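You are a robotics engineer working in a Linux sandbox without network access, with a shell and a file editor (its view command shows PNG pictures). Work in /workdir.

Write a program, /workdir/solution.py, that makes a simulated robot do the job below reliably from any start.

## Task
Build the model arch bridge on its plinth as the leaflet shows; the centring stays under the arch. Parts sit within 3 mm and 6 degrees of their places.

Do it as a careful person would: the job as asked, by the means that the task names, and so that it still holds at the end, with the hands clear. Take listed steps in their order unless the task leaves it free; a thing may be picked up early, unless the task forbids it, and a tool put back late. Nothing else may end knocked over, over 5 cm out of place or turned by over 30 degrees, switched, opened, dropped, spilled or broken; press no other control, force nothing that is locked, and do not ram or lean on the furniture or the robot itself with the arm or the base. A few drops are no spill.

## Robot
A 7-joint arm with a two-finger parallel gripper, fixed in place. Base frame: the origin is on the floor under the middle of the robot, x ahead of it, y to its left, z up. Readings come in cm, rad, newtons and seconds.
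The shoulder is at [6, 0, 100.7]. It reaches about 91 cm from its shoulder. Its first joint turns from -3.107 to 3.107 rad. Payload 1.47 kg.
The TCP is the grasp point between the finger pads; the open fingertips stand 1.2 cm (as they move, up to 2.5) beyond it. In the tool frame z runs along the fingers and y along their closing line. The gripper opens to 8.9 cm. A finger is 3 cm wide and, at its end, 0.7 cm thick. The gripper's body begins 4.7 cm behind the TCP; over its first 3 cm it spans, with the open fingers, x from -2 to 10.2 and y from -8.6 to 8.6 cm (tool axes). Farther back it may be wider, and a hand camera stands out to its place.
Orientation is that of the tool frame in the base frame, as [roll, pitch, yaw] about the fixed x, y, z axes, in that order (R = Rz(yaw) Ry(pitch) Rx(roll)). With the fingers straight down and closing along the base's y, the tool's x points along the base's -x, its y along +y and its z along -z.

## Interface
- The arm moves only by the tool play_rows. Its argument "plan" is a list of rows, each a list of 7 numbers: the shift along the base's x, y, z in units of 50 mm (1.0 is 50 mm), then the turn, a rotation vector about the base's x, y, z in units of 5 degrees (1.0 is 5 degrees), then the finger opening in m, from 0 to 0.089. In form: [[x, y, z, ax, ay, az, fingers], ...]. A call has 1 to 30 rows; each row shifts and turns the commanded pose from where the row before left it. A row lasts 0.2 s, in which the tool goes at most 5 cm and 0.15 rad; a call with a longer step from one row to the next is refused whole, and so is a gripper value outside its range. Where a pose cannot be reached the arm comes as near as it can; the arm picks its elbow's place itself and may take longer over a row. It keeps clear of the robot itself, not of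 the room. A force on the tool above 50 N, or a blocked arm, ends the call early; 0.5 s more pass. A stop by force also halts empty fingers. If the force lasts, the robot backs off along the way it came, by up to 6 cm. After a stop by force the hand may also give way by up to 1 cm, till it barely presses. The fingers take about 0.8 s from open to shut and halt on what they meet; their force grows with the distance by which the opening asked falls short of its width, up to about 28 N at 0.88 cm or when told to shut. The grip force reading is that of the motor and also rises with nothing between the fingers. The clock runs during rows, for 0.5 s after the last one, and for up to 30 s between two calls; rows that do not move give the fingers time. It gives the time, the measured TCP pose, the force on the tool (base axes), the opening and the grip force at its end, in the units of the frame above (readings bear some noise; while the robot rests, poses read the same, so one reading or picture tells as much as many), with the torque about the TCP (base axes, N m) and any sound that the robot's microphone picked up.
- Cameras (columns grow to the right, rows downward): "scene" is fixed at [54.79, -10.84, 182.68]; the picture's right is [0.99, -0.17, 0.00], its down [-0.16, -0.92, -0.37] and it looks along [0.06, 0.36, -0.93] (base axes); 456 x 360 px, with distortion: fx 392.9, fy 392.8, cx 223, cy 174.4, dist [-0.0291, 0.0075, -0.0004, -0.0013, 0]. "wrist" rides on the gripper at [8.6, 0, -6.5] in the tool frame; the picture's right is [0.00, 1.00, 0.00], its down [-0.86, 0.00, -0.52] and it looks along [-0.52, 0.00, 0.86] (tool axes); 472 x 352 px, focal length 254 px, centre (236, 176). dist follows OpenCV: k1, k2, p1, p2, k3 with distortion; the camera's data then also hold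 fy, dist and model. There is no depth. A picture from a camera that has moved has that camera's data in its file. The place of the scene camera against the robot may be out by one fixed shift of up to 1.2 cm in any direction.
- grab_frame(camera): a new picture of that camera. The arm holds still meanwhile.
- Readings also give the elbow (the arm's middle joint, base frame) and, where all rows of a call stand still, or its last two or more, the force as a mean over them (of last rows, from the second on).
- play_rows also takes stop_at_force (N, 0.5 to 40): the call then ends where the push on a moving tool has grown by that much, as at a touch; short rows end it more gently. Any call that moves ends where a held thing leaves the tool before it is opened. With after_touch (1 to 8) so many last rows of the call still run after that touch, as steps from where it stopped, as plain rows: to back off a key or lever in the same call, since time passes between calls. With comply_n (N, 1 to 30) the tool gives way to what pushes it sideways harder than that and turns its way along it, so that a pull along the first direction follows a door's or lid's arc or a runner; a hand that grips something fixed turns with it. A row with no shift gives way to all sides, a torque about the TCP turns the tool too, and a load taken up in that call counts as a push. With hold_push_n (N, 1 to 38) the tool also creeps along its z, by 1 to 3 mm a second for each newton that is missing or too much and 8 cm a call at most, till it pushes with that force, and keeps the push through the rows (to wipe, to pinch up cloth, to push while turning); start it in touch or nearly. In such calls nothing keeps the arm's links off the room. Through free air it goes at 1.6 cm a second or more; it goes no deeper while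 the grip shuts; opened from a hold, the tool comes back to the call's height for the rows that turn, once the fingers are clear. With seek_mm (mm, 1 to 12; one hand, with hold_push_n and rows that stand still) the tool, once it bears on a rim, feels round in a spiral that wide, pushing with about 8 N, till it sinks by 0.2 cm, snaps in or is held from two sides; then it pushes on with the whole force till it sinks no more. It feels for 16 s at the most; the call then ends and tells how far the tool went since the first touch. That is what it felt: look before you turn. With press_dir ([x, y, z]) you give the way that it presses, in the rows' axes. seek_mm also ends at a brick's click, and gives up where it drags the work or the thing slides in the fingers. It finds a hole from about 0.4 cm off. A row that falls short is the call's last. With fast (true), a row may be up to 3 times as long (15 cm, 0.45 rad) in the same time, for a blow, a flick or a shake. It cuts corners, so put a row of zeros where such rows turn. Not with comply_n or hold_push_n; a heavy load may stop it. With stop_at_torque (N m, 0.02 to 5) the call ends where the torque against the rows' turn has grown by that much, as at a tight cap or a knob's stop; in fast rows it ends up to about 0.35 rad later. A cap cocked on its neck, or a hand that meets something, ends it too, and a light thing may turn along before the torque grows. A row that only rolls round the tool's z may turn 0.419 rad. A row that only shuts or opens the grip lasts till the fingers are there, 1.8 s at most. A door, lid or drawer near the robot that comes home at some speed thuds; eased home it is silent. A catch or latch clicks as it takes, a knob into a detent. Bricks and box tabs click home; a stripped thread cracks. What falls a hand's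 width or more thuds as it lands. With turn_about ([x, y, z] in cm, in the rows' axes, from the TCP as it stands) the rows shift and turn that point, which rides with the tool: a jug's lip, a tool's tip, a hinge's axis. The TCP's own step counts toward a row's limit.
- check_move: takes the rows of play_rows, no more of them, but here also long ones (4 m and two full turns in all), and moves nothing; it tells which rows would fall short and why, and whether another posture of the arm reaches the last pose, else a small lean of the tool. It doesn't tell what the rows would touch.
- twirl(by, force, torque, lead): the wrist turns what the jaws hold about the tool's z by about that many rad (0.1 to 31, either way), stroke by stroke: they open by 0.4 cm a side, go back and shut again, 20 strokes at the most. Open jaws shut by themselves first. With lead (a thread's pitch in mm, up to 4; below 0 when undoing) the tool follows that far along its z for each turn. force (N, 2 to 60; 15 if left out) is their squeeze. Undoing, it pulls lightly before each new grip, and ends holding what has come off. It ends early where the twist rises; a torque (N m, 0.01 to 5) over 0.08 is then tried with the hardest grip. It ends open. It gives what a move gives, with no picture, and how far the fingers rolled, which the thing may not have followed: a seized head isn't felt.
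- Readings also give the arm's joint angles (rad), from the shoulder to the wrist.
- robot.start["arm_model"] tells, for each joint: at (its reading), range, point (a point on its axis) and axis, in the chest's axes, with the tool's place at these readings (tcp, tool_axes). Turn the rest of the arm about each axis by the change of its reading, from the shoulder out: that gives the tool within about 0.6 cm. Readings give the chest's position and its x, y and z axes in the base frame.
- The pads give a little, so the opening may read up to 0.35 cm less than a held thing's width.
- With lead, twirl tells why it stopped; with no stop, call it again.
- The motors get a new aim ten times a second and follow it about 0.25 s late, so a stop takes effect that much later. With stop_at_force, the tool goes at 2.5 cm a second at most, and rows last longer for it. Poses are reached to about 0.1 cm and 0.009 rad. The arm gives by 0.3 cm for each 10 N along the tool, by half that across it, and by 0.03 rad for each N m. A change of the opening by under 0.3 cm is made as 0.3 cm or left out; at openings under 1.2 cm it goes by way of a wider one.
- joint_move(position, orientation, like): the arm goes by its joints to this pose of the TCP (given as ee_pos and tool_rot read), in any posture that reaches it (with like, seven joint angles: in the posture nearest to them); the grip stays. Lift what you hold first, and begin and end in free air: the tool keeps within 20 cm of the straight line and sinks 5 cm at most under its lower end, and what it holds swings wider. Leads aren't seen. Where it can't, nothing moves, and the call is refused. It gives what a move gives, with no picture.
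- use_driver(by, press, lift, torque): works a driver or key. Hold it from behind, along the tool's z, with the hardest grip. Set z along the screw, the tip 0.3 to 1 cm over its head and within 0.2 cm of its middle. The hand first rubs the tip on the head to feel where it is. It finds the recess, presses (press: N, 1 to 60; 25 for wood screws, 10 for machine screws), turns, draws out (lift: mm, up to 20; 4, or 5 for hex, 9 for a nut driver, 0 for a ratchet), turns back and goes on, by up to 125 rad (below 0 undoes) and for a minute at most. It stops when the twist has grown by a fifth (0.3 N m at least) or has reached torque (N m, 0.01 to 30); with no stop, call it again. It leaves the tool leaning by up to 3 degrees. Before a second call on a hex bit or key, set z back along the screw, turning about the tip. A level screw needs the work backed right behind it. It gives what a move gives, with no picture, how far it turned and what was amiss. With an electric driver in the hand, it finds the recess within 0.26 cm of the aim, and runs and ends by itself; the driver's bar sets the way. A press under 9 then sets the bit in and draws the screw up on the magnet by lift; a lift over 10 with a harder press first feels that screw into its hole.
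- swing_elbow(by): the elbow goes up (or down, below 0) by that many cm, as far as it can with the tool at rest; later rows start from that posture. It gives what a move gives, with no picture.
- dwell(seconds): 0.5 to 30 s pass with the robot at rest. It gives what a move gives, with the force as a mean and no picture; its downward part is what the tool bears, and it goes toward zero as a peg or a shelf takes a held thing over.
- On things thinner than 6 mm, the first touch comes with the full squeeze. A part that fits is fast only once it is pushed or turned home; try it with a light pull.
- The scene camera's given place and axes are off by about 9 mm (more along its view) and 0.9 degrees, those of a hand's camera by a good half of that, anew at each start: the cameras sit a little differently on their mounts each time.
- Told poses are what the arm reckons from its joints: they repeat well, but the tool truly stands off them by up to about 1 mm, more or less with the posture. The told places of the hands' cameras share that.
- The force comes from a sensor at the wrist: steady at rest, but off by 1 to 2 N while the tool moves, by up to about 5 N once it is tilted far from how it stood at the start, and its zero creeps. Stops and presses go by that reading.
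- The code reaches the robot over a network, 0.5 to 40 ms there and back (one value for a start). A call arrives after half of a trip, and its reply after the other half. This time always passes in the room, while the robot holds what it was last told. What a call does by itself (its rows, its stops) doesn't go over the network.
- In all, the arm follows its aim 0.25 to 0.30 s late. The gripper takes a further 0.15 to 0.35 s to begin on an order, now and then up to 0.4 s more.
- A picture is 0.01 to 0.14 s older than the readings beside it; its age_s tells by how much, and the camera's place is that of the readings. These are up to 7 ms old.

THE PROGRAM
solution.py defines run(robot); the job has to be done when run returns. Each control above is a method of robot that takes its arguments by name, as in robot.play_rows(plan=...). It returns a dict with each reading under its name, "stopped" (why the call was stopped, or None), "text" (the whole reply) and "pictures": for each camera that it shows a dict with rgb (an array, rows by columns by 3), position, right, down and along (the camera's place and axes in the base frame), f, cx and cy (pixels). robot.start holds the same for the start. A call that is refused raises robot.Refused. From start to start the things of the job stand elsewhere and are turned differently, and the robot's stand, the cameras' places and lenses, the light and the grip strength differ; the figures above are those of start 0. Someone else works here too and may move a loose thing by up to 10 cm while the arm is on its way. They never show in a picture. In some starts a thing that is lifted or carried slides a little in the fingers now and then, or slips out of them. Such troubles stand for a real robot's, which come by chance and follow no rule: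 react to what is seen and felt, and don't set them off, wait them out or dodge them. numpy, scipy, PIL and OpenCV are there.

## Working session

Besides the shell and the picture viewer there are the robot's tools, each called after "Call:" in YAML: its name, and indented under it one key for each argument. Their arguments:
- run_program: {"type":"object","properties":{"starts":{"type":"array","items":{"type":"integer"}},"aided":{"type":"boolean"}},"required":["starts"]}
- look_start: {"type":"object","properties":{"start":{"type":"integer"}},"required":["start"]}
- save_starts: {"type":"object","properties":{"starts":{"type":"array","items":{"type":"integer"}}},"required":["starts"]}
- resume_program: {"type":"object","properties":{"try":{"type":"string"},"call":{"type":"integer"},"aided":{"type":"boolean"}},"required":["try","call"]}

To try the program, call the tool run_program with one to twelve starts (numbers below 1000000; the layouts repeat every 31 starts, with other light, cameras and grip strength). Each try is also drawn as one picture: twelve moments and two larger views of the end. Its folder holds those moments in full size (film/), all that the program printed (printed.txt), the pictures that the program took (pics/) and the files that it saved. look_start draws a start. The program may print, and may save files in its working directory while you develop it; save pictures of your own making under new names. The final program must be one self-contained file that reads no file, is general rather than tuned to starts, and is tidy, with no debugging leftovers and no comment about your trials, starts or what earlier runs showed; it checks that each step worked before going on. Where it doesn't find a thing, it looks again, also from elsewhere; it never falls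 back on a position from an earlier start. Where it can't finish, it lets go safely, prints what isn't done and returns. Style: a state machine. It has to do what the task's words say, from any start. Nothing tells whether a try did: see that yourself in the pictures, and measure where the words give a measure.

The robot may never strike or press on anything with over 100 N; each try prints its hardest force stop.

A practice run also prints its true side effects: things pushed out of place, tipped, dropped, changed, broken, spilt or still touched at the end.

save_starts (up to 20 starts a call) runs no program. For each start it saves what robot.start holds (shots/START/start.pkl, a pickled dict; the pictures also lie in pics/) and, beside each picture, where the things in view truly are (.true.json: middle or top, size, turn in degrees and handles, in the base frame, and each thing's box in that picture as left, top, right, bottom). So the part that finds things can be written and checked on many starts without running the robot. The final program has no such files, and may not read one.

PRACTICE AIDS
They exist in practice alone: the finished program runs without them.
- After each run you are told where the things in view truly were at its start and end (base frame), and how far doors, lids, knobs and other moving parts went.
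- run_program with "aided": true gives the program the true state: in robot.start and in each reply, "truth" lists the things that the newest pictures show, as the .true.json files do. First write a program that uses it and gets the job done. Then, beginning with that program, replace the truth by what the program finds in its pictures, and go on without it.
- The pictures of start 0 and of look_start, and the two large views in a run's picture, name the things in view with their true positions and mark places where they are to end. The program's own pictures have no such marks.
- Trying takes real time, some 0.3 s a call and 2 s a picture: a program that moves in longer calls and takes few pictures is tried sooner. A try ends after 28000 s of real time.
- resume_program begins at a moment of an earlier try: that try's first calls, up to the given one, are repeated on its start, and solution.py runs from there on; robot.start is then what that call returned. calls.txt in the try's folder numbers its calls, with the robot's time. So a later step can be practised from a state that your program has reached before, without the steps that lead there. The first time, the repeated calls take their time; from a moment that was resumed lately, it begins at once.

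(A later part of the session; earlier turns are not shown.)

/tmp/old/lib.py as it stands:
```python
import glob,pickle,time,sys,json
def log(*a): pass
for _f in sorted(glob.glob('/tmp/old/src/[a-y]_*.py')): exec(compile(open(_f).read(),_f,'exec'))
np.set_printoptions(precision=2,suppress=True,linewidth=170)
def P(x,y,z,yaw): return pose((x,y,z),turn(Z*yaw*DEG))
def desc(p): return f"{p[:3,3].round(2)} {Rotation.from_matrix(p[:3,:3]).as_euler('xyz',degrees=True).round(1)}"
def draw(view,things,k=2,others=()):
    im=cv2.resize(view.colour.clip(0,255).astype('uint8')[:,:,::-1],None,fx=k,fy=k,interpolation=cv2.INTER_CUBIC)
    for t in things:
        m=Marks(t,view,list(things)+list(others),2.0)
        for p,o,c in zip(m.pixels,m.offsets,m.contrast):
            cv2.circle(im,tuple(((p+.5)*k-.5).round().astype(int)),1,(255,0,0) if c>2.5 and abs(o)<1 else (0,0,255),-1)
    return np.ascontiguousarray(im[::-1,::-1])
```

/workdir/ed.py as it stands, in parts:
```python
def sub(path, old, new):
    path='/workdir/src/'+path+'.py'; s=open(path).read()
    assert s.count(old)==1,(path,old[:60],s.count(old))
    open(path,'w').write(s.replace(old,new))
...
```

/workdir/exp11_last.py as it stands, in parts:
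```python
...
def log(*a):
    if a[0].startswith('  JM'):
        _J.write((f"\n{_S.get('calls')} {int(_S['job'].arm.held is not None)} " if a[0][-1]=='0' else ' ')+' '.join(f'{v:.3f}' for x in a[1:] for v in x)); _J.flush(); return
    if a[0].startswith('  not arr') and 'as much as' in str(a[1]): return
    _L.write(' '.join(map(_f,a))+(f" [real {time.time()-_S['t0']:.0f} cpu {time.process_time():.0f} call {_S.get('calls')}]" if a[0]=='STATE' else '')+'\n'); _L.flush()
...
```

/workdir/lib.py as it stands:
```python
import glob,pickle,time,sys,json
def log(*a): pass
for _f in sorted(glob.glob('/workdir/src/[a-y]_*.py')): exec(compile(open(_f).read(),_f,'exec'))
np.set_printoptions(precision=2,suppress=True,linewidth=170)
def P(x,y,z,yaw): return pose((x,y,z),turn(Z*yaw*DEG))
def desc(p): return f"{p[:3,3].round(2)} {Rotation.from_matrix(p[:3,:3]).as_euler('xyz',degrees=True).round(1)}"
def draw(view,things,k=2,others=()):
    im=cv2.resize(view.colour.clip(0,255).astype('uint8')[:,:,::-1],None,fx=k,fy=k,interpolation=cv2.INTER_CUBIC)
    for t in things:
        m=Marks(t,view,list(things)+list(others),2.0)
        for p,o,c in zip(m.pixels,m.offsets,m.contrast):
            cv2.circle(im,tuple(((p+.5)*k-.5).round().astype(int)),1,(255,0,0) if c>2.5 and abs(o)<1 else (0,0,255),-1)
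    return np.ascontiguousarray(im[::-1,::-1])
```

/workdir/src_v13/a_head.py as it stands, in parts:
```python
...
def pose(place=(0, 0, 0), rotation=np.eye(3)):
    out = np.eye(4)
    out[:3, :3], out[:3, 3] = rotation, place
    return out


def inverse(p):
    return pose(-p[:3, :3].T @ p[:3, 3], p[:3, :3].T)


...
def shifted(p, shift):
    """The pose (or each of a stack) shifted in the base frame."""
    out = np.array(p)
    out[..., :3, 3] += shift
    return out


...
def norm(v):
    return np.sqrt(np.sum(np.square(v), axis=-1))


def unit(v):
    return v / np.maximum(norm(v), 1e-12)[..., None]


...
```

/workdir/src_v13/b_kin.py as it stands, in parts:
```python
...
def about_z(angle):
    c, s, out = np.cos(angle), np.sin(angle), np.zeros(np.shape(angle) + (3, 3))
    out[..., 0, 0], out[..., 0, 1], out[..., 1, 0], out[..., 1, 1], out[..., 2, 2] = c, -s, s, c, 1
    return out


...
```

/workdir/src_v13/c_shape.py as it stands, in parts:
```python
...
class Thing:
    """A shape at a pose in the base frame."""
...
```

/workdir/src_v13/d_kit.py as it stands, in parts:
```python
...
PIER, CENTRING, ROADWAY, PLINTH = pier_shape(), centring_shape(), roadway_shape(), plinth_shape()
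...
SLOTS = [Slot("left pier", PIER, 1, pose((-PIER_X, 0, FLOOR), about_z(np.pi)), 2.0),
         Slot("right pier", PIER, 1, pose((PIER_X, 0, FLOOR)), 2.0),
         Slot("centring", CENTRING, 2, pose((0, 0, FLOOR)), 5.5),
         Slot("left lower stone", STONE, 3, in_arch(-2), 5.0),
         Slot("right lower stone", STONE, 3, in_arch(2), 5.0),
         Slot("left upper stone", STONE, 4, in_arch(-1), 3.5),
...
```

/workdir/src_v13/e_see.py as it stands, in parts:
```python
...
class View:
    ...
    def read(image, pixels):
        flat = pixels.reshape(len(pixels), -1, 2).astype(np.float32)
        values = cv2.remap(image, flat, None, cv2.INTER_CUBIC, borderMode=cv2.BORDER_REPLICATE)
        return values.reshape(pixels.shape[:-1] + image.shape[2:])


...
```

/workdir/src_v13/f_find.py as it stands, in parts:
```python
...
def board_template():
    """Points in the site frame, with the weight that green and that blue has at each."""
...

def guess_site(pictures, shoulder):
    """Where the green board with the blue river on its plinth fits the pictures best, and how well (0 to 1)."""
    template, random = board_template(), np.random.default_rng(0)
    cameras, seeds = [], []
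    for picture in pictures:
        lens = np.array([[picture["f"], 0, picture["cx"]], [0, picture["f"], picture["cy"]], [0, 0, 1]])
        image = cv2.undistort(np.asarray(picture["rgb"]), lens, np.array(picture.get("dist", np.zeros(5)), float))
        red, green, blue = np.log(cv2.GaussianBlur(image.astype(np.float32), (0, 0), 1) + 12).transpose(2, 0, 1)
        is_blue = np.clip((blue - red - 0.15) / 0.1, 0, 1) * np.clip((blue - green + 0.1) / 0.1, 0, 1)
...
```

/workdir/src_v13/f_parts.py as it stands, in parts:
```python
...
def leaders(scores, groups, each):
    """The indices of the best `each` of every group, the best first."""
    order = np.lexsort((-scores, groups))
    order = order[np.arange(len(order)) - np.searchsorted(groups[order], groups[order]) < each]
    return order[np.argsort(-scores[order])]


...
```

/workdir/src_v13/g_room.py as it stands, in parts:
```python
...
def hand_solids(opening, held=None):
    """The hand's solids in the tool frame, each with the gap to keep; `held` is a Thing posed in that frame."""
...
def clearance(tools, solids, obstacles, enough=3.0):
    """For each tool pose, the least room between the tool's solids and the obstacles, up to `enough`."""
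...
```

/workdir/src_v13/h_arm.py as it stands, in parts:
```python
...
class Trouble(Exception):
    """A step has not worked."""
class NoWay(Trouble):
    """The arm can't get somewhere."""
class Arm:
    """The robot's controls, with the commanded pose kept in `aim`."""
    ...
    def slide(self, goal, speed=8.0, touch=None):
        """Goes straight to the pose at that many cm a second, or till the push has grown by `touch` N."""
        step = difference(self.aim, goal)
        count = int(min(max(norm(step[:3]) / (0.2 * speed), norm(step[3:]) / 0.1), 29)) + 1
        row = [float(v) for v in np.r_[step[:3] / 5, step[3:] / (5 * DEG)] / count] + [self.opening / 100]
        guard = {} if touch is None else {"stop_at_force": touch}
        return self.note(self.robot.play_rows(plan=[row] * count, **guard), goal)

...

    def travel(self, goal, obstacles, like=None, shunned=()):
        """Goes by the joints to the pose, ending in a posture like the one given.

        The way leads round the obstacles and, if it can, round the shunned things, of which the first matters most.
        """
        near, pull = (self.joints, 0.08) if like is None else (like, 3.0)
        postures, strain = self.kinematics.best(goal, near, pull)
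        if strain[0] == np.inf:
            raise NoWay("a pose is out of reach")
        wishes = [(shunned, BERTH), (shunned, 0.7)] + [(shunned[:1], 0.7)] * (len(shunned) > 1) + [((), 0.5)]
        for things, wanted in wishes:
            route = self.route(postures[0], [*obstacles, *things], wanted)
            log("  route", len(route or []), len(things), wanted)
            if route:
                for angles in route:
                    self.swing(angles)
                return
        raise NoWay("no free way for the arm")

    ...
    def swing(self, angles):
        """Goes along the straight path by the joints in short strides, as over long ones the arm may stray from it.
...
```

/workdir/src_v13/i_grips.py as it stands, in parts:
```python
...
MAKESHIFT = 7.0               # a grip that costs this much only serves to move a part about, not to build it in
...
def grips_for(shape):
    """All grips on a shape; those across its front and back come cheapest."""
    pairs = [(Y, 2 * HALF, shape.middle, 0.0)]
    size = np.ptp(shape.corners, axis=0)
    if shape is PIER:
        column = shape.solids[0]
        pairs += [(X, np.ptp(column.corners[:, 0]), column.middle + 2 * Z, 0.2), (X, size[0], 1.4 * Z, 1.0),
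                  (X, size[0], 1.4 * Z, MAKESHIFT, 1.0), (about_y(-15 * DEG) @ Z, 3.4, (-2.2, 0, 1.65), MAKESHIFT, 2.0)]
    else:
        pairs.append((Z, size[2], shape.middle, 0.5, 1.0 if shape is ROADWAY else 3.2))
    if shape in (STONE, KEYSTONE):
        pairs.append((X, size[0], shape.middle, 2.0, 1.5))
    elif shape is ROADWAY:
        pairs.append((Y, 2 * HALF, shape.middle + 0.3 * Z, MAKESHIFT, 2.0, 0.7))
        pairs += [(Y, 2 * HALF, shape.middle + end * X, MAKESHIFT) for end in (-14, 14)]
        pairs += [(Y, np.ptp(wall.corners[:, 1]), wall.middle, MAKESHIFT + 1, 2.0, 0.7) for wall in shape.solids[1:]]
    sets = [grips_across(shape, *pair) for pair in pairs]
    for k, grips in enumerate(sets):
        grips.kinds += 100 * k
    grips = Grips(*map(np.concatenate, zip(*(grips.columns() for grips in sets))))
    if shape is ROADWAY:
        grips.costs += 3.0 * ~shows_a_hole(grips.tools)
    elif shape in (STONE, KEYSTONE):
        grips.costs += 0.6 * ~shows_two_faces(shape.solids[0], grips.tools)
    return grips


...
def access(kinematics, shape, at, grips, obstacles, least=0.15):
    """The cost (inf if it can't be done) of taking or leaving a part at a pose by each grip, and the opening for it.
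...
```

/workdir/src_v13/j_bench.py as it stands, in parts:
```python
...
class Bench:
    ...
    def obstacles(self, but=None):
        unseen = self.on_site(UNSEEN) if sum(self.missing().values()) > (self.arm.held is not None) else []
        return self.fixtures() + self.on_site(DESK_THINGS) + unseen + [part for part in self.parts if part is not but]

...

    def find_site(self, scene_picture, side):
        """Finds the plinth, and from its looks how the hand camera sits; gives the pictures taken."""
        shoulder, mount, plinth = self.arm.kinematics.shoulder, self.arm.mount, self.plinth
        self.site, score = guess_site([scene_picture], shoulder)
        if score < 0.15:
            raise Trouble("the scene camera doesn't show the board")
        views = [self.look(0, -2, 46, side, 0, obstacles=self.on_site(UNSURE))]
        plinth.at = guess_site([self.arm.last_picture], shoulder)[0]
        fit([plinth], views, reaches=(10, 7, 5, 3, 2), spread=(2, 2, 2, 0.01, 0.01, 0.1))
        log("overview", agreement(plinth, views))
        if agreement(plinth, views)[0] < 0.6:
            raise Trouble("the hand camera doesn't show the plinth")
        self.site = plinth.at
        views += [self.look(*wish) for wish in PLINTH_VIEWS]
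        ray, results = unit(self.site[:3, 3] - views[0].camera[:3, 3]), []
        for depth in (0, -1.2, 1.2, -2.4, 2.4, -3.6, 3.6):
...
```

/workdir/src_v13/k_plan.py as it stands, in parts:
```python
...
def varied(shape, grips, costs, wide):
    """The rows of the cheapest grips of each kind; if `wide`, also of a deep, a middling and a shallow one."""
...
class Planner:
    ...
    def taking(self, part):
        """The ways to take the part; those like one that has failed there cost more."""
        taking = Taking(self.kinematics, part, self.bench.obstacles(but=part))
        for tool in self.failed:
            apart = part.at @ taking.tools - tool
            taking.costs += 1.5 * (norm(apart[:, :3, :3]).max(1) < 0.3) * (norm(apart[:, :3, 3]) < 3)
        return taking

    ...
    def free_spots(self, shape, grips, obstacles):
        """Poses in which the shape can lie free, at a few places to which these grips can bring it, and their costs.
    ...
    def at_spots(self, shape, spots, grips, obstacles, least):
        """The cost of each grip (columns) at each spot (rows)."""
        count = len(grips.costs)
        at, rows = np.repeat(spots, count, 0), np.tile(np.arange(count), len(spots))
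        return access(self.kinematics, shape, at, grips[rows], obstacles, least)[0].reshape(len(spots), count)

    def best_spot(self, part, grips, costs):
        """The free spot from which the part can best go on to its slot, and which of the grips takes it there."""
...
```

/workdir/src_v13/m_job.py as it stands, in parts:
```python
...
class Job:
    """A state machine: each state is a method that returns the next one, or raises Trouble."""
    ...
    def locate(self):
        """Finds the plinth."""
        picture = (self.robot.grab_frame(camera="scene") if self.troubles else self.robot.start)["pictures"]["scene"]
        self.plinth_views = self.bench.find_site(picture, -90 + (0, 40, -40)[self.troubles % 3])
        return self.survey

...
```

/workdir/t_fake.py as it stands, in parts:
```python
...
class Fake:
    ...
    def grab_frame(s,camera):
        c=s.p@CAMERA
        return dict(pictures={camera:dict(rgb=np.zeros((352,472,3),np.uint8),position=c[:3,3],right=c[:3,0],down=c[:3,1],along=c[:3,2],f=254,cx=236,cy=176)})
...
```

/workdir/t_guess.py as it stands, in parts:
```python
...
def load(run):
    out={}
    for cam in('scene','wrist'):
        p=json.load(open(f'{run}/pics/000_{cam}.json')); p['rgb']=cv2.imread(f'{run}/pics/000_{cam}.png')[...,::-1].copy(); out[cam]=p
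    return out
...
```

```bash
cd /workdir; cat t_fake.py; cat > t_near.py <<'E'
# the roadway lying close in front of the built bridge
import lib,t_fake
from lib import *
def built_job(start,site):
    f=t_fake.Fake(start); job=f.job=Job(f); b=job.bench
    b.site=site; b.plinth.at=site; b.parts=[Thing(s.shape,site@s.ways[0]) for s in SLOTS[:-1]]
    return job
if __name__=='__main__':
    start=pickle.load(open('shots/500050/start.pkl','rb')); site=P(54,25,81.5,-45)
    job=built_job(start,site); b=job.bench
    road=Thing(ROADWAY,P(48.8,18.1,81.5,-42)); b.parts.append(road)
    print(desc(inverse(site)@road.at))
    t0=time.time(); tk=job.planner.taking(road); ok=np.flatnonzero(tk.costs<np.inf)
    print('askew',tk.askew,len(ok),np.unique(tk.grips.kinds[ok]),tk.costs.min(),time.time()-t0)
    for k in ok[np.argsort(tk.costs[ok])[:8]]: print(tk.grips.kinds[k],round(tk.costs[k],2),tk.openings[k],desc(inverse(site)@road.at@tk.tools[k]))
    print(job.planner.best_spot(road,tk.grips,tk.costs))
E
python t_near.py
```

```text
# t_fake.py <layout files or survey starts...> : runs the state machine on a kinematic fake with perfect perception
import lib,os
from lib import *
NAMES={s.name:s for s in KIT}
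VERB='-v' in sys.argv
def layouts():
    return {int(f.split('/')[-1][:-4]):f for f in glob.glob('/workdir/lay/*.pkl')}
class Fake:
    class Refused(Exception): pass
    def __init__(s,start):
        s.start=dict(start,pictures={'scene':None}); s.kin=Kinematics(start); s.q=np.array(start['joint angles']); s.w=8.9; s.t=0; s.n=0
        s.p=s.kin.forward(s.q)[0][0]; s.jump=0; s.expo={}
    def rep(s,stopped=None):
        s.n+=1
        return dict(stopped=stopped,time_s=s.t,ee_pos=s.p[:3,3].copy(),tool_rot=Rotation.from_matrix(s.p[:3,:3]).as_euler('xyz'),ft_force=[0,0,0],moment=[0,0,0],grip_width=s.w,grip_force=0,**{'joint angles':s.q.copy()})
    def dwell(s,seconds): s.t+=seconds; return s.rep()
    def grab_frame(s,camera):
        c=s.p@CAMERA
        return dict(pictures={camera:dict(rgb=np.zeros((352,472,3),np.uint8),position=c[:3,3],right=c[:3,0],down=c[:3,1],along=c[:3,2],f=254,cx=236,cy=176)})
    def joint_move(s,position,orientation,like):
        if s.job.arm.held: # exposure
            m=(inverse(s.job.bench.site)@s.kin.forward(s.q+np.linspace(0,1,30)[:,None]*(np.array(like)-s.q))[0])@np.r_[s.job.arm.held.middle,1]
            s.expo.setdefault(s.job.moves,[]).append((m[:,1].min(),m[:,2].max()))
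        s.p=pose(position,Rotation.from_euler('xyz',orientation).as_matrix()); s.t+=np.abs(np.array(like)-s.q).max()/.8+1; s.q=np.array(like); return s.rep()
    def play_rows(s,plan,stop_at_force=None):
        j=s.job
        for r in plan:
            p=nudged(s.p,np.r_[np.array(r[:3])*5,np.array(r[3:6])*5*DEG]); s.t+=.2
            if j.arm.held and stop_at_force and r[2]<0 and j.seat is not None and norm((p-j.seat)[:2,3])<1.5 and p[2,3]<j.seat[2,3] and r[2]>-0.06: return s.rep('touch')
            q,st=s.kin.best(p,s.q,3.0)
            if st[0]==np.inf: print('   FAKE unreachable row'); return s.rep('unreachable')
            if np.abs(q[0]-s.q).max()>1: print('   FAKE posture jump',s.q,q[0])
            s.p,s.q=p,q[0]
            s.w=r[6]*100
            if j.move and s.w<j.move.grip.widths[0]-.5: s.w=j.move.grip.widths[0]
        return s.rep()
def trial(d):
    f=Fake(d['start']); job=f.job=Job(f); b=job.bench; out=[]
    def find_site(p,side): b.site=b.plinth.at=d['site']; return [b.look(*w) for w in PLINTH_VIEWS]
    def find_missing(*a):
        if not b.parts: b.parts=[Thing(NAMES[n],a) for n,a in d['parts']]
    def measure_held(view,turning=None):
        if turning is not None: job.arm.held.at=turning
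    b.find_site,b.find_missing,b.measure_held=find_site,find_missing,measure_held
    b.update=b.steady=b.follow_plinth=lambda *a,**k:None; b.refit=lambda part,*a,**k:(part,1.0)
    def log(*a):
        if a[0]=='MOVE':
            m=a[1]; c=lambda at:apply(inverse(b.site)@at,m.part.shape.middle).round(0).astype(int).tolist()
            tl=lambda t:int(np.arccos(-t[2,2])/DEG)
            out.append(f"{m.part.shape.name[-5:]}{c(m.part.at)}>{m.slot.name if m.slot else str(c(m.target))+str((inverse(b.site)@m.target)[2,:3].round(1))} k{m.grip.kinds[0]} t{tl(m.part.at@m.tool)}/{tl(m.target@m.grip.tools[0])}{' ASKEW%d'%(norm(difference(m.tool,m.grip.tools[0])[3:])/DEG) if m.askew else ''}")
            if VERB: print('  ',out[-1],flush=True)
        elif a[0]=='  route':
            job.legs+=max(a[1]-1,0)
            if a[3]<1.5 and a[1]: print('   lesser route',a,job.moves)
        elif a[0]=='  carry': print('   c%.1f+%.1f+%.1f'%a[1:],end='')
        elif VERB and a[0] in('table','best spot'): print('  ',*a)
    lib.log=log; job.legs=0; job.run()
    print('   y/z',' '.join('%.0f/%.0f'%(min(a for a,b in v),max(b for a,b in v)) for v in f.expo.values()))
    print('   moves',job.moves-1,'troubles',job.troubles,'time %.0f'%f.t,'legs',job.legs,'|',' ; '.join(o for o in out if '>[' in o or 't_drop' in sys.argv[0]))
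if __name__=='__main__':
    L=layouts()
    for s in [int(a) for a in sys.argv[1:] if a[0]!='-'] or sorted(L):
        print('layout',s,flush=True); t=time.time(); trial(pickle.load(open(L[s],'rb'))); print('   cpu %.0f'%(time.time()-t),flush=True)
[ 1.2  -8.56  0.  ] [0. 0. 3.]
askew True 0 [] inf 6.251125335693359
(None, None)
```

```bash
cd /workdir; cat guess_all.txt | wc -l; awk '{print}' guess_all.txt | python -c "
import sys,re,numpy as np
rows=[]
for l in sys.stdin:
    v=[float(x) for x in re.findall(r'-?\d+\.\d*',l.split(' ',1)[1])]
    if len(v)==10: rows.append((l.split()[0],np.array(v)))
for n,v in rows:
    d=np.linalg.norm(v[:3]-v[5:8]); 
    if d>5 or min(v[4],v[9])<.42 or abs(v[3]-v[8])>6: print(n,v,round(d,1))
print(len(rows))
"; grep -n "def finger_solids" -A22 src/*.py | cut -d- -f3- ; grep -n "def fingertip" -A6 src/*.py
```

```text
129
021_start500002 [ 53.9   27.5   80.8  -44.     0.75  59.2   30.7   73.9  -44.6    0.22] 9.3
022_start500015 [ 53.9   37.1   83.6  -42.8    0.62  65.2   54.    53.4  -43.6    0.17] 36.4
022_start500019 [ 53.7   24.5   85.2  -44.6    0.41  53.3   25.5   80.6  -44.9    0.72] 4.7
023_start500019 [ 53.7   24.5   85.2  -44.6    0.41  53.2   25.5   80.6  -44.9    0.72] 4.7
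032_start600065 [ 59.4   23.    79.4  -45.8    0.76  63.    24.2   81.3  -49.     0.34] 4.2
035_start600068 [ 60.1   -1.6   81.6  -89.9    0.32  61.1   -0.3   81.4  -89.7    0.74] 1.7
11 [ 56.8   21.    83.   -44.8    0.7   74.6   16.9   67.4  -42.4    0.29] 24.0
13 [ 56.8   27.5   77.9  -45.3    0.7   58.4   27.9   81.3  -48.3    0.36] 3.8
14 [ 53.    28.6   85.   -45.3    0.34  57.6   29.    81.3  -45.2    0.68] 5.9
19 [ 55.3   26.6   87.3  -43.     0.43  57.4   28.5   81.6  -45.7    0.76] 6.4
28 [ 60.4   22.8   85.1  -45.     0.77  60.3   25.6   80.7  -45.2    0.49] 5.2
33 [ 60.1   22.5   81.2  -44.1    0.36  61.9   24.9   81.2  -46.1    0.74] 3.0
4 [ 52.2   33.1   83.6  -45.     0.33  53.8   31.5   81.9  -45.6    0.76] 2.8
500053 [ 57.    33.3   71.   -60.9    0.21  43.5   35.8   80.9  -44.4    0.72] 16.9
700013 [ 59.6   23.2   81.8  -45.     0.75  61.5   24.4   81.5  -48.2    0.34] 2.3
129
src/e_see.py:15:def finger_solids(opening):
    tip, solids = fingertip(opening), []
    for side in (-1, 1):
        for x, (near, far), (back, front) in ((1.5, (0, 0.7), (4.5, 0)), (1.0, (0.5, 1.1), (4.5, 0.5)),
                                              (1.7, (0.3, 2.2), (6.5, 3.9)), (1.1, (0.5, 4.4), (9.5, 5.6))):
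            solids.append(box((-x, x), (side * (opening / 2 + near), side * (opening / 2 + far)),
                              (tip - back, tip - front)))
    return solids


class Mount:
    """How the hand camera truly sits (a correction to its told pose), how well that is known, and its colour cast."""

    def __init__(self):
        self.correction, self.cast = np.eye(4), 0.0
        self.certainty = np.diag(1 / np.repeat([0.5, 0.015], 3) ** 2)


class View:
    """One picture of the hand camera."""

    def __init__(self, picture, opening, mount):
        axes = np.array([picture["right"], picture["down"], picture["along"]], float).T
src/e_see.py:9:def fingertip(opening):
src/e_see.py-10-    """How far the fingertips stand beyond the TCP; they swing on links."""
src/e_see.py-11-    return np.sqrt(5.5 ** 2 - (opening / 2 - 0.9) ** 2) - 3.0
src/e_see.py-12-
src/e_see.py-13-
src/e_see.py-14-@functools.lru_cache(maxsize=64)
src/e_see.py-15-def finger_solids(opening):
```

```bash
cd /workdir; cat > t_near2.py <<'E'
from t_near import *
start=pickle.load(open('shots/500050/start.pkl','rb')); site=P(54,25,81.5,-45)
job=built_job(start,site); b=job.bench; kin=job.arm.kinematics
g=grips_for(ROADWAY); print(len(g.costs),[(k,int((g.kinds//100==k).sum())) for k in range(7)])
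obs=b.obstacles()
for y in (-7.3,-8,-8.6,-9.2,-10,-11):
    road=Thing(ROADWAY,site@P(1.2,y,0,0)); b.parts=b.parts[:8]+[road]; obs=b.obstacles(but=road)
    c,o=access(kin,ROADWAY,road.at,g,obs); ok=c<np.inf
    tools=road.at@g.tools; down=tools[:,2,2]<0.1
    out=[]
    for k in range(7):
        rows=np.flatnonzero((g.kinds//100==k)&down)
        if not len(rows): continue
        w=g.widths[rows[0]]
        r=np.min([clearance(tools[rows]@pose(-back*Z),hand_solids(w+1),obs,1) for back in (0,1.5,3,5)],0)
        out.append(f'{k}:{ok[rows].sum()}/{r.max():.2f}')
    print(y,' '.join(out),flush=True)
E
python t_near2.py
```

```text
15218 [(0, 3626), (1, 4464), (2, 4234), (3, 1447), (4, 1447), (5, 0), (6, 0)]
-7.3 0:0/-0.59 1:0/-1.20 2:0/-0.55 3:0/-0.55 4:0/-0.55
-8 0:0/-0.50 1:0/-1.20 2:0/-0.50 3:0/-0.50 4:0/-0.50
-8.6 0:0/-0.28 1:0/-1.20 2:0/-0.16 3:0/-0.10 4:0/-0.10
-9.2 0:0/-0.28 1:0/-1.20 2:0/-0.16 3:0/0.08 4:0/0.19
-10 0:138/0.50 1:0/-1.20 2:372/0.50 3:52/0.50 4:52/0.50
-11 0:138/0.66 1:0/-1.20 2:372/1.00 3:52/0.66 4:52/0.66
```

```bash
cd /workdir
python - <<'E'
from ed import sub, between
s=open('src/f_find.py').read()
a=s.index('def guess_site(')
s=s[:a]+'''def guess_site(picture, shoulder):
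    """Where the green board with the blue river on its plinth fits the picture best, and how well (0 to 1)."""
    template, random, eye = board_template(), np.random.default_rng(0), np.asarray(picture["position"])
    lens = np.array([[picture["f"], 0, picture["cx"]], [0, picture["f"], picture["cy"]], [0, 0, 1]])
    matrix = lens @ np.array([picture["right"], picture["down"], picture["along"]])
    image = cv2.undistort(np.asarray(picture["rgb"]), lens, np.array(picture.get("dist", np.zeros(5)), float))
    red, green, blue = np.log(cv2.GaussianBlur(image.astype(np.float32), (0, 0), 1) + 12).transpose(2, 0, 1)
    is_blue = np.clip((blue - red - 0.15) / 0.1, 0, 1) * np.clip((blue - green + 0.1) / 0.1, 0, 1)
    is_green = np.clip((green - red - 0.03) / 0.1, 0, 1) * np.clip((green - blue) / 0.05, 0, 1) * (1 - is_blue)
    maps = cv2.GaussianBlur(np.dstack([is_green, is_blue]), (0, 0), 1.5)
    maps[[0, -1]] = maps[:, [0, -1]] = 0
    chance = (is_green + 10 * is_blue + 1e-6).ravel().astype(float)
    rows, columns = np.divmod(random.choice(len(chance), 6000, p=chance / chance.sum()), image.shape[1])
    rays = np.c_[columns, rows, np.ones(len(rows))] @ np.linalg.inv(matrix).T
    drop = shoulder[2] + random.uniform(-40, 0, len(rays)) - eye[2]
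    places = eye + rays * (drop / np.minimum(rays[:, 2], -1e-3))[:, None]
    away = np.arctan2(places[:, 1] - shoulder[1], places[:, 0] - shoulder[0])
    guesses = np.c_[places, away - np.pi / 2 + random.uniform(-1.2, 1.2, len(rays))][norm(places - shoulder) < 110]
    if not len(guesses):
        return np.eye(4), 0.0
    for spread in 4 * 0.75 ** np.arange(14):
        points = template[:, :3] @ about_z(guesses[:, 3]).transpose(0, 2, 1) + guesses[:, None, :3]
        pixels = (points - eye) @ matrix.T
        at = np.clip(pixels[..., :2] / np.maximum(pixels[..., 2:], 1), 0, np.array(maps.shape[1::-1]) - 1)
        scores = np.sum(maps[at[..., 1].astype(int), at[..., 0].astype(int)] * template[:, 3:], axis=(1, 2))
        best = guesses[np.argsort(-scores)[:60]]
        parents = np.repeat(best, 30, 0)
        noise = random.normal(size=(len(parents), 5)) * spread
        guesses = np.vstack([best, parents + noise[:, :4] * [0.6, 0.6, 0.3, 0.025]
                             + noise[:, 4:] * np.c_[unit(parents[:, :3] - eye), np.zeros(len(parents))]])
    return pose(best[0, :3], about_z(best[0, 3])), scores.max() / np.maximum(template[:, 3:], 0).sum()
'''
open('src/f_find.py','w').write(s)
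sub('j_bench','''    def find_site(self, scene_picture, side):
        """Finds the plinth, and from its looks how the hand camera sits; gives the pictures taken."""
''','''    def find_site(self, pictures, side):
        """Finds the plinth, roughly at first in these pictures, and how the hand camera sits; gives the views taken."""
''')
sub('j_bench','''        self.site, score = guess_site([scene_picture], shoulder)
        if score < 0.15:
            raise Trouble("the scene camera doesn't show the board")
''','''        self.site, score = max((guess_site(picture, shoulder) for picture in pictures), key=lambda guess: guess[1])
        log("guess", self.site[:3, 3], score)
        if score < 0.45:
            raise Trouble("no camera shows the board and the plinth well")
''')
sub('j_bench','guess_site([self.arm.last_picture], shoulder)','guess_site(self.arm.last_picture, shoulder)')
sub('m_job','''        """Finds the plinth."""
        picture = (self.robot.grab_frame(camera="scene") if self.troubles else self.robot.start)["pictures"]["scene"]
        self.plinth_views = self.bench.find_site(picture, -90 + (0, 40, -40)[self.troubles % 3])
''','''        """Finds the plinth; where that has failed, the arm first goes elsewhere, as it may have been hiding it."""
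        if self.troubles:
            self.arm.step_aside((0.4, 0.4, -0.8)[self.troubles % 3])
        pictures = [self.robot.grab_frame(camera=camera)["pictures"][camera] for camera in ("scene", "wrist")]
        self.plinth_views = self.bench.find_site(pictures, -90 + (0, 40, -40)[self.troubles % 3])
''')
sub('h_arm','''    def travel(self, goal''','''    def step_aside(self, angle):
        """Rises to well above the shoulder, over all that stands on the desk, and swings round by the angle."""
        rise = self.kinematics.shoulder[2] + 24 - self.aim[2, 3]
        if rise > 1 and not self.slide(shifted(self.aim, rise * Z), speed=2.5, touch=5):
            raise NoWay("the hand can't be raised")
        self.swing(self.joints + angle * np.eye(7)[0])

    def travel(self, goal''')
sub('i_grips','''        pairs += [(Y, np.ptp(wall.corners[:, 1]), wall.middle, MAKESHIFT + 1, 2.0, 0.7) for wall in shape.solids[1:]]
''','''        pairs += [(Y, np.ptp(wall.corners[:, 1]), wall.middle - 0.1 * Z, MAKESHIFT + 1, 1.5, 0.6)
                  for wall in shape.solids[1:]]
''')
E
grep -n "guess_site\|find_site" src/*.py *.py | grep -v "^solution" | cut -c1-150; python t_near2.py; python t_near.py; cat exp11_last.py; cat dev.py; python -c "
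import re,numpy as np
m=[max(float(l.split('|')[0].split()[-1]),float(l.split()[-1])) for l in open('guess_all.txt')]; print(sorted(m)[:8])"
```

```text
src/f_find.py:22:def guess_site(picture, shoulder):
src/j_bench.py:73:    def find_site(self, pictures, side):
src/j_bench.py:76:        self.site, score = max((guess_site(picture, shoulder) for picture in pictures), key=lambda guess: guess[1])
src/j_bench.py:81:        plinth.at = guess_site(self.arm.last_picture, shoulder)[0]
src/m_job.py:50:        self.plinth_views = self.bench.find_site(pictures, -90 + (0, 40, -40)[self.troubles % 3])
exp4.py:14:    site,score=guess_site([robot.start['pictures']['scene']],arm.kinematics.shoulder)
exp4.py:23:    site2,score2=guess_site([shots[-1]['pic']],arm.kinematics.shoulder)
pics.py:20:    views=b.find_site(sc,-90); views+=[b.arm.look() for _ in range(6)]
t_board.py:10:    g,sc=guess_site([r['pictures']['scene']],np.array([6,0,100.7]))
t_fake.py:39:    def find_site(p,side): b.site=b.plinth.at=d['site']; return [b.look(*w) for w in PLINTH_VIEWS]
t_fake.py:44:    b.find_site,b.find_missing,b.measure_held=find_site,find_missing,measure_held
t_guess.py:22:        a,s=guess_site(pics,SH); res.append((a[:3,3],np.degrees(np.arctan2(a[1,0],a[0,0])),s))
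15310 [(0, 3626), (1, 4464), (2, 4234), (3, 1447), (4, 1447), (5, 46), (6, 46)]
-7.3 0:0/-0.59 1:0/-1.20 2:0/-0.55 3:0/-0.55 4:0/-0.55 5:46/1.00 6:0/-0.54
-8 0:0/-0.50 1:0/-1.20 2:0/-0.50 3:0/-0.50 4:0/-0.50 5:46/1.00 6:0/-0.74
-8.6 0:0/-0.28 1:0/-1.20 2:0/-0.16 3:0/-0.10 4:0/-0.10 5:46/1.00 6:0/-0.74
-9.2 0:0/-0.28 1:0/-1.20 2:0/-0.16 3:0/0.08 4:0/0.19 5:46/1.00 6:0/-0.30
-10 0:138/0.50 1:0/-1.20 2:372/0.50 3:52/0.50 4:52/0.50 5:46/1.00 6:46/0.50
-11 0:138/0.66 1:0/-1.20 2:372/1.00 3:52/0.66 4:52/0.66 5:46/1.00 6:46/1.00
[ 1.2  -8.56  0.  ] [0. 0. 3.]
askew False 46 [518 554] 5.646483623545718 4.044313669204712
554 5.65 2.3000000000000003 [  5.5  -10.28   3.66] [180.  -0.   3.]
518 5.67 2.3000000000000003 [ -2.89 -10.72   3.66] [ 180.    0. -177.]
518 5.74 2.3000000000000003 [ -3.49 -10.75   3.66] [ 180.    0. -177.]
554 5.74 2.3000000000000003 [  6.1  -10.25   3.66] [180.  -0.   3.]
518 5.83 2.3000000000000003 [ -4.09 -10.79   3.66] [ 180.    0. -177.]
554 5.83 2.3000000000000003 [  6.7  -10.22   3.66] [180.  -0.   3.]
554 5.93 2.3000000000000003 [  7.3  -10.19   3.66] [180.  -0.   3.]
518 5.94 2.3000000000000003 [ -4.69 -10.82   3.66] [ 180.    0. -177.]
(array([[-0.71, -0.45, -0.54, 56.64],
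       [ 0.71, -0.45, -0.54, 10.67],
       [ 0.  , -0.77,  0.64, 83.19],
       [ 0.  ,  0.  ,  0.  ,  1.  ]]), np.int64(15245))


# ======== development logging
import time,pickle,os,traceback
np.set_printoptions(precision=3,suppress=True,linewidth=200)
_L=open('log.txt','w'); _S={'n':0,'job':None,'truth':{}, 'rec':[], 't0':time.time()}
_N={'bridge pier':PIER,'arch centring':CENTRING,'arch stone':STONE,'keystone':KEYSTONE,'roadway':ROADWAY}
def _f(a):
    j=_S['job']
    if isinstance(a,Thing):
        p=inverse(j.bench.site)@a.at
        tr=[t for t in _S.get('last',[]) if _N.get(t['name']) is a.shape]
        e=min([a.middle-t['centre'] for t in tr],key=norm) if tr else None
        return f"{a.shape.name} mid{apply(p,a.shape.middle).round(2)} rpy{Rotation.from_matrix(p[:3,:3]).as_euler('xyz',degrees=True).round(1)}"+(f" err{e.round(2)}" if e is not None else '')
    if isinstance(a,View):
        _S['n']+=1
        _S['rec'].append(dict(pic=j.arm.last_picture,g=j.arm.width,site=j.bench.site,plinth=j.bench.plinth.at,mount=j.arm.mount.correction,cast=j.arm.mount.cast,parts=[(p.shape.name,p.at) for p in j.bench.parts],held=j.arm.held and (j.arm.held.shape.name,j.arm.held.at),truth=_S.get('last')))
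        c=inverse(j.bench.site)@a.camera
        return f"#{_S['n']-1} call{_S.get('calls')} cam{c[:3,3].round(1)}"
    if isinstance(a,Move):
        def td(tool):
            z=(inverse(j.bench.site)@tool)[:3]; return f"z{z[:,2].round(2)} x{z[:,0].round(1)} tcp{z[:,3].round(1)}"
        return f"{_f(a.part)} -> {a.slot.name if a.slot else _f(Thing(a.part.shape,a.target))} kind {a.grip.kinds[0]} open {a.opening:.1f} | {'ASKEW ' if a.askew else ''}{td(a.part.at@a.tool)} | {td(a.target@a.grip.tools[0])}"
    if isinstance(a,Bench):
        o=[]
        for s in SLOTS:
            c=[p for p in a.parts if p.shape is s.shape and s.miss(a.plinth,p)[0]<1.5]
            if c: o.append(f"{s.name}{((c[0].middle-apply(s.nearest(a.plinth,c[0].at),s.shape.middle))@a.site[:3,:3]*10).round(1)}{s.miss(a.plinth,c[0])[1]/DEG:.1f}")
        return ' '.join(o)
    if isinstance(a,(float,np.floating)): return f"{a:.3f}"
    if isinstance(a,list): return str(np.array(a).round(2).tolist()) if a and not isinstance(a[0],str) else str(a)
    return str(a).replace('np.float64','')[:150]
_J=open('jm.txt','w')
def log(*a):
    if a[0].startswith('  JM'):
        _J.write((f"\n{_S.get('calls')} {int(_S['job'].arm.held is not None)} " if a[0][-1]=='0' else ' ')+' '.join(f'{v:.3f}' for x in a[1:] for v in x)); _J.flush(); return
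    if a[0].startswith('  not arr') and 'as much as' in str(a[1]): return
    _L.write(' '.join(map(_f,a))+(f" [real {time.time()-_S['t0']:.0f} cpu {time.process_time():.0f} call {_S.get('calls')}]" if a[0]=='STATE' else '')+'\n'); _L.flush()
class _R:
    def __init__(s,r): s.r=r; _S['calls']=0
    def __getattr__(s,k):
        v=getattr(s.r,k)
        if k in('start','Refused'): return v
        def call(**kw):
            o=v(**kw); _S['calls']+=1
            if o.get('time_s',0)>3000: raise RuntimeError('dev time cap')
            if o.get('truth') and k=='grab_frame': _S['last']=o['truth']
            if (o.get('stopped') and 'as much as was asked' not in o['stopped']) or o.get('sound') or 'thud' in o.get('text',''): log('   call',_S['calls'],k,(o.get('stopped') or '')[:60],o.get('sound'),[l for l in o.get('text','').split('\n') if 'thud' in l])
            return o
        return call
def _judge(robot,job):
    if not robot.start.get('truth'): return
    T={}
    for r in _S['rec'][-3:]:
        for t in r['truth'] or []: T[(t['name'],tuple(t.get('centre',())))]=t
    T=list(T.values()); pl=[t for t in T if t['name']=='bridge plinth'][0]
    yaw=pl['yaw']*DEG; yaw+=np.pi*(np.cos(yaw-np.arctan2(job.bench.site[1,0],job.bench.site[0,0]))<0)
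    site=pose(np.r_[pl['centre'][:2],81.5],about_z(yaw)); out=[]; worst=0
    for s in SLOTS:
        w=apply(s.ways[0],s.shape.middle)
        c=[((apply(inverse(site),t['centre'])-w)*10,t) for t in T if _N.get(t['name']) is s.shape]
        e,t=min(c,key=lambda e:norm(e[0])) if c else (np.full(3,99.),None)
        worst=max(worst,norm(e)); out.append(f"{s.name}{e.round(1)}"+(f"y{t['yaw']:.0f}t{t['tilt']}" if t else ''))
    log('JUDGE',f'worst {worst:.1f}'); _L.write(' '.join(out)+'\n'); _L.flush()
_MODEL={'at': [1.50011, -0.65258, -0.83217, 1.81392, -0.47421, 1.77517, -2.46563], 'range': [[-3.05433, 3.05433], [-2.02458, 2.05949], [-3.05433, 3.05433], [-0.05236, 3.15905], [-3.05433, 3.05433], [-1.65806, 3.10669], [-3.05433, 3.05433]], 'point': [[6.0, 0.0, 0.0], [6.0, 0.0, 0.0], [4.74, -17.75, 23.28], [8.81, -15.22, 25.42], [36.06, 2.11, 39.21], [36.06, 2.11, 39.21], [41.99, 6.91, 29.53]], 'axis': [[0.0, 0.0, 1.0], [-0.9975, 0.0707, 0.0], [-0.0429, -0.6058, 0.7945], [-0.6301, 0.6335, 0.449], [0.7629, 0.613, 0.2057], [-0.6268, 0.7792, 0.0024], [0.0007, 0.0036, -1.0]], 'slides': [False, False, False, False, False, False, False], 'tcp': [42.0, 6.96, 14.55], 'tool_axes': [[-1.0, -0.0014, -0.0007], [-0.0014, 1.0, 0.0036], [0.0007, 0.0036, -1.0]]}
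def run(robot):
    if 'arm_model' not in robot.start: robot.start['arm_model']=_MODEL
    if 'scene' not in robot.start.get('pictures',{}):
        o=robot.grab_frame(camera='scene'); robot.start['pictures']=o['pictures']; robot.start['truth']=o.get('truth')
    _S['job']=job=Job(_R(robot))
    try: job.run()
    except Exception: traceback.print_exc(); _L.write(traceback.format_exc()); _L.flush()
    try: _judge(robot,job)
    except Exception: _L.write(traceback.format_exc()); _L.flush()
    for r in _S['rec']:
        r['pic']=dict(r['pic']); r['pic']['rgb']=cv2.imencode('.png',np.asarray(r['pic']['rgb']))[1]
    pickle.dump(dict(rec=_S['rec'],start={k:v for k,v in robot.start.items() if k!='pictures'}),open('rec.pkl','wb'))

# ---- experiment: start from a recorded state
def _locate(job):
    b=job.bench; b.site=np.array([[0.7079123, 0.7062949, 0.002768, 57.6370488], [-0.7062997, 0.707901, 0.0041142, 21.4522086], [0.0009463, -0.0048675, 0.9999877, 81.6130403], [0.0, 0.0, 0.0, 1.0]]); b.plinth.at=b.site.copy(); job.arm.mount.correction=np.array([[0.9999535, 0.0092465, -0.0027286, 0.3483364], [-0.0092515, 0.9999556, -0.001817, -0.5688766], [0.0027117, 0.0018421, 0.9999946, 0.5333016], [0.0, 0.0, 0.0, 1.0]]); job.arm.mount.cast=0.03532400354743004
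    names={s.name:s for s in KIT}; b.parts=[Thing(names[n],np.array(a)) for n,a in [('roadway', [[0.7190563, 0.6947913, 0.0149377, 48.4078173], [-0.6949508, 0.7188527, 0.0171493, 12.2067476], [0.0011772, -0.0227123, 0.9997414, 81.6612487], [0.0, 0.0, 0.0, 1.0]]), ('pier', [[0.7369759, 0.0032181, 0.6759114, 88.494492], [0.6759017, 0.0036467, -0.7369827, 15.6390157], [-0.0048365, 0.9999882, 0.0005124, 82.2169627], [0.0, 0.0, 0.0, 1.0]]), ('pier', [[-0.7079123, -0.7062949, 0.002768, 50.561247], [0.7062997, -0.707901, 0.0041142, 28.5201423], [-0.0009463, 0.0048675, 0.9999877, 82.8035625], [0.0, 0.0, 0.0, 1.0]]), ('centring', [[-0.7418944, -0.6705145, 0.0017225, 37.8763632], [0.6705166, -0.7418932, 0.0013936, 36.2919917], [0.0003434, 0.0021889, 0.9999975, 81.6785848], [0.0, 0.0, 0.0, 1.0]]), ('keystone', [[0.3792037, -0.9253127, -0.0009694, 67.0247352], [0.9252463, 0.3791635, 0.0124203, -3.1997085], [-0.0111251, -0.0056068, 0.9999224, 81.6403793], [0.0, 0.0, 0.0, 1.0]]), ('arch stone', [[-0.8657932, -0.5003618, -0.0063457, 78.354362], [0.5003986, -0.8656708, -0.0146726, -2.8557285], [0.0018483, -0.0158789, 0.9998722, 81.6509194], [0.0, 0.0, 0.0, 1.0]]), ('arch stone', [[-0.335339, -0.9420975, -0.0003182, 72.8217942], [0.9420708, -0.335332, 0.0074261, -7.7248327], [-0.0071028, 0.0021905, 0.9999724, 81.6770269], [0.0, 0.0, 0.0, 1.0]]), ('arch stone', [[0.7295624, -0.6838904, 0.0057053, 31.7472724], [0.6839139, 0.7295448, -0.0051094, 27.3806703], [-0.000668, 0.0076295, 0.9999707, 81.7211837], [0.0, 0.0, 0.0, 1.0]]), ('arch stone', [[-0.6279407, -0.7782427, -0.0053652, 28.3566479], [0.7780736, -0.6279258, 0.017626, 33.0631137], [-0.0170862, 0.0068936, 0.9998303, 81.7240658], [0.0, 0.0, 0.0, 1.0]])]]
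    job.arm.opening=job.arm.width
    return job.choose
_locate.__name__='locate'; Job.locate=_locate
MOST_MOVES,MOST_TROUBLES=3,6


# ======== development logging
import time,pickle,os,traceback
np.set_printoptions(precision=3,suppress=True,linewidth=200)
_L=open('log.txt','w'); _S={'n':0,'job':None,'truth':{}, 'rec':[], 't0':time.time()}
_N={'bridge pier':PIER,'arch centring':CENTRING,'arch stone':STONE,'keystone':KEYSTONE,'roadway':ROADWAY}
def _f(a):
    j=_S['job']
    if isinstance(a,Thing):
        p=inverse(j.bench.site)@a.at
        tr=[t for t in _S.get('last',[]) if _N.get(t['name']) is a.shape]
        e=min([a.middle-t['centre'] for t in tr],key=norm) if tr else None
        return f"{a.shape.name} mid{apply(p,a.shape.middle).round(2)} rpy{Rotation.from_matrix(p[:3,:3]).as_euler('xyz',degrees=True).round(1)}"+(f" err{e.round(2)}" if e is not None else '')
    if isinstance(a,View):
        _S['n']+=1
        _S['rec'].append(dict(pic=j.arm.last_picture,g=j.arm.width,site=j.bench.site,plinth=j.bench.plinth.at,mount=j.arm.mount.correction,cast=j.arm.mount.cast,parts=[(p.shape.name,p.at) for p in j.bench.parts],held=j.arm.held and (j.arm.held.shape.name,j.arm.held.at),truth=_S.get('last')))
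        c=inverse(j.bench.site)@a.camera
        return f"#{_S['n']-1} call{_S.get('calls')} cam{c[:3,3].round(1)}"
    if isinstance(a,Move):
        def td(tool):
            z=(inverse(j.bench.site)@tool)[:3]; return f"z{z[:,2].round(2)} x{z[:,0].round(1)} tcp{z[:,3].round(1)}"
        return f"{_f(a.part)} -> {a.slot.name if a.slot else _f(Thing(a.part.shape,a.target))} kind {a.grip.kinds[0]} open {a.opening:.1f} | {'ASKEW ' if a.askew else ''}{td(a.part.at@a.tool)} | {td(a.target@a.grip.tools[0])}"
    if isinstance(a,Bench):
        o=[]
        for s in SLOTS:
            c=[p for p in a.parts if p.shape is s.shape and s.miss(a.plinth,p)[0]<1.5]
            if c: o.append(f"{s.name}{((c[0].middle-apply(s.nearest(a.plinth,c[0].at),s.shape.middle))@a.site[:3,:3]*10).round(1)}{s.miss(a.plinth,c[0])[1]/DEG:.1f}")
        return ' '.join(o)
    if isinstance(a,(float,np.floating)): return f"{a:.3f}"
    if isinstance(a,list): return str(np.array(a).round(2).tolist()) if a and not isinstance(a[0],str) else str(a)
    return str(a).replace('np.float64','')[:150]
_J=open('jm.txt','w')
def log(*a):
    if a[0].startswith('  JM'):
        _J.write((f"\n{_S.get('calls')} {int(_S['job'].arm.held is not None)} " if a[0][-1]=='0' else ' ')+' '.join(f'{v:.3f}' for x in a[1:] for v in x)); _J.flush(); return
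    if a[0].startswith('  not arr') and 'as much as' in str(a[1]): return
    _L.write(' '.join(map(_f,a))+(f" [real {time.time()-_S['t0']:.0f} cpu {time.process_time():.0f} call {_S.get('calls')}]" if a[0]=='STATE' else '')+'\n'); _L.flush()
class _R:
    def __init__(s,r): s.r=r; _S['calls']=0
    def __getattr__(s,k):
        v=getattr(s.r,k)
        if k in('start','Refused'): return v
        def call(**kw):
            o=v(**kw); _S['calls']+=1
            if o.get('time_s',0)>3000: raise RuntimeError('dev time cap')
            if o.get('truth') and k=='grab_frame': _S['last']=o['truth']
            if (o.get('stopped') and 'as much as was asked' not in o['stopped']) or o.get('sound') or 'thud' in o.get('text',''): log('   call',_S['calls'],k,(o.get('stopped') or '')[:60],o.get('sound'),[l for l in o.get('text','').split('\n') if 'thud' in l])
            return o
        return call
def _judge(robot,job):
    if not robot.start.get('truth'): return
    T={}
    for r in _S['rec'][-3:]:
        for t in r['truth'] or []: T[(t['name'],tuple(t.get('centre',())))]=t
    T=list(T.values()); pl=[t for t in T if t['name']=='bridge plinth'][0]
    yaw=pl['yaw']*DEG; yaw+=np.pi*(np.cos(yaw-np.arctan2(job.bench.site[1,0],job.bench.site[0,0]))<0)
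    site=pose(np.r_[pl['centre'][:2],81.5],about_z(yaw)); out=[]; worst=0
    for s in SLOTS:
        w=apply(s.ways[0],s.shape.middle)
        c=[((apply(inverse(site),t['centre'])-w)*10,t) for t in T if _N.get(t['name']) is s.shape]
        e,t=min(c,key=lambda e:norm(e[0])) if c else (np.full(3,99.),None)
        worst=max(worst,norm(e)); out.append(f"{s.name}{e.round(1)}"+(f"y{t['yaw']:.0f}t{t['tilt']}" if t else ''))
    log('JUDGE',f'worst {worst:.1f}'); _L.write(' '.join(out)+'\n'); _L.flush()
_MODEL={'at': [1.50011, -0.65258, -0.83217, 1.81392, -0.47421, 1.77517, -2.46563], 'range': [[-3.05433, 3.05433], [-2.02458, 2.05949], [-3.05433, 3.05433], [-0.05236, 3.15905], [-3.05433, 3.05433], [-1.65806, 3.10669], [-3.05433, 3.05433]], 'point': [[6.0, 0.0, 0.0], [6.0, 0.0, 0.0], [4.74, -17.75, 23.28], [8.81, -15.22, 25.42], [36.06, 2.11, 39.21], [36.06, 2.11, 39.21], [41.99, 6.91, 29.53]], 'axis': [[0.0, 0.0, 1.0], [-0.9975, 0.0707, 0.0], [-0.0429, -0.6058, 0.7945], [-0.6301, 0.6335, 0.449], [0.7629, 0.613, 0.2057], [-0.6268, 0.7792, 0.0024], [0.0007, 0.0036, -1.0]], 'slides': [False, False, False, False, False, False, False], 'tcp': [42.0, 6.96, 14.55], 'tool_axes': [[-1.0, -0.0014, -0.0007], [-0.0014, 1.0, 0.0036], [0.0007, 0.0036, -1.0]]}
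def run(robot):
    if 'arm_model' not in robot.start: robot.start['arm_model']=_MODEL
    if 'scene' not in robot.start.get('pictures',{}):
        o=robot.grab_frame(camera='scene'); robot.start['pictures']=o['pictures']; robot.start['truth']=o.get('truth')
    _S['job']=job=Job(_R(robot))
    try: job.run()
    except Exception: traceback.print_exc(); _L.write(traceback.format_exc()); _L.flush()
    try: _judge(robot,job)
    except Exception: _L.write(traceback.format_exc()); _L.flush()
    for r in _S['rec']:
        r['pic']=dict(r['pic']); r['pic']['rgb']=cv2.imencode('.png',np.asarray(r['pic']['rgb']))[1]
    pickle.dump(dict(rec=_S['rec'],start={k:v for k,v in robot.start.items() if k!='pictures'}),open('rec.pkl','wb'))
[0.56, 0.62, 0.63, 0.64, 0.64, 0.65, 0.66, 0.66]
```

```bash
cd /workdir; cat > t_near3.py <<'E'
from t_near import *
start=pickle.load(open('shots/500050/start.pkl','rb')); site=P(54,25,81.5,-45)
job=built_job(start,site); b=job.bench; pl=job.planner
road=Thing(ROADWAY,P(48.8,18.1,81.5,-42)); b.parts.append(road)
tk=pl.taking(road); grips,costs=tk.grips,tk.costs; shape=ROADWAY; obstacles=b.obstacles(but=road)
cheapest = leaders(-costs, grips.kinds, 1)[:3]
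spots, stays = pl.free_spots(shape, grips[cheapest[costs[cheapest] < np.inf]], obstacles)
leaving=pl.leaving(SLOTS[-1])[0]; every=grips_for(shape); print('leaving',leaving.min())
firsts=varied(shape,grips,costs,False); lasts=varied(shape,every,leaving,False)
down=pl.at_spots(shape,spots,grips[firsts],obstacles,.04); up=pl.at_spots(shape,spots,every[lasts],obstacles,.15)
for s,st,d,u in zip(spots,stays,down,up):
    if d.min()<np.inf: print(desc(inverse(site)@s),'stay %.1f down %.1f onward %.1f'%(st,d.min(),(u+leaving[lasts]).min()))
E
python t_near3.py | head -70
```

```text
leaving 1.0665702200552976
[-24.  -3.   0.] [ 0.  0. 60.] stay 0.7 down 5.7 onward inf
[-23.37  -3.36   1.69] [-50.  -0.  60.] stay 1.0 down 6.4 onward inf
[-24.  -3.   0.] [ 0.  0. 90.] stay 0.6 down 5.6 onward inf
[-23.27  -3.     1.69] [-50.   0.  90.] stay 1.1 down 6.4 onward inf
[-24.  -3.   0.] [  0.   0. 120.] stay 0.5 down 5.6 onward inf
[-23.37  -2.64   1.69] [-50.   0. 120.] stay 1.0 down 6.4 onward inf
[-24.  -3.   0.] [   0.    0. -120.] stay 0.7 down 5.6 onward inf
[-24.  -3.   0.] [  0.   0. -90.] stay 0.6 down 5.6 onward inf
[-24.  -3.   0.] [  0.   0. -60.] stay 0.5 down 5.6 onward inf
[-22.  -3.   0.] [ 0.  0. 90.] stay 0.6 down 5.7 onward inf
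[-21.27  -3.     1.69] [-50.   0.  90.] stay 1.1 down 6.4 onward inf
[-22.  -3.   0.] [  0.   0. 120.] stay 0.4 down 5.6 onward inf
[-21.37  -2.64   1.69] [-50.   0. 120.] stay 1.0 down 6.4 onward inf
[-22.  -3.   0.] [  0.   0. -90.] stay 0.6 down 5.6 onward inf
[-22.  -3.   0.] [  0.   0. -60.] stay 0.4 down 5.6 onward inf
[12. -9.  0.] [0. 0. 0.] stay 0.5 down 5.6 onward inf
[12. -9.  0.] [  0.   0. 180.] stay 0.5 down 7.1 onward inf
[12.   -8.27  1.69] [-50.   0. 180.] stay 0.7 down 6.5 onward inf
[14. -9.  0.] [0. 0. 0.] stay 0.5 down 5.6 onward inf
[14. -9.  0.] [  0.   0. 180.] stay 0.5 down 5.6 onward inf
[14.   -8.27  1.69] [-50.   0. 180.] stay 0.7 down 6.5 onward inf
[22. -3.  0.] [ 0.  0. 60.] stay 0.4 down 5.6 onward inf
[22. -3.  0.] [ 0.  0. 90.] stay 0.6 down 5.6 onward inf
[22. -3.  0.] [   0.    0. -120.] stay 0.4 down 5.6 onward inf
[21.37 -2.64  1.69] [ -50.    0. -120.] stay 1.0 down 6.4 onward inf
[22. -3.  0.] [  0.   0. -90.] stay 0.6 down 5.6 onward inf
```

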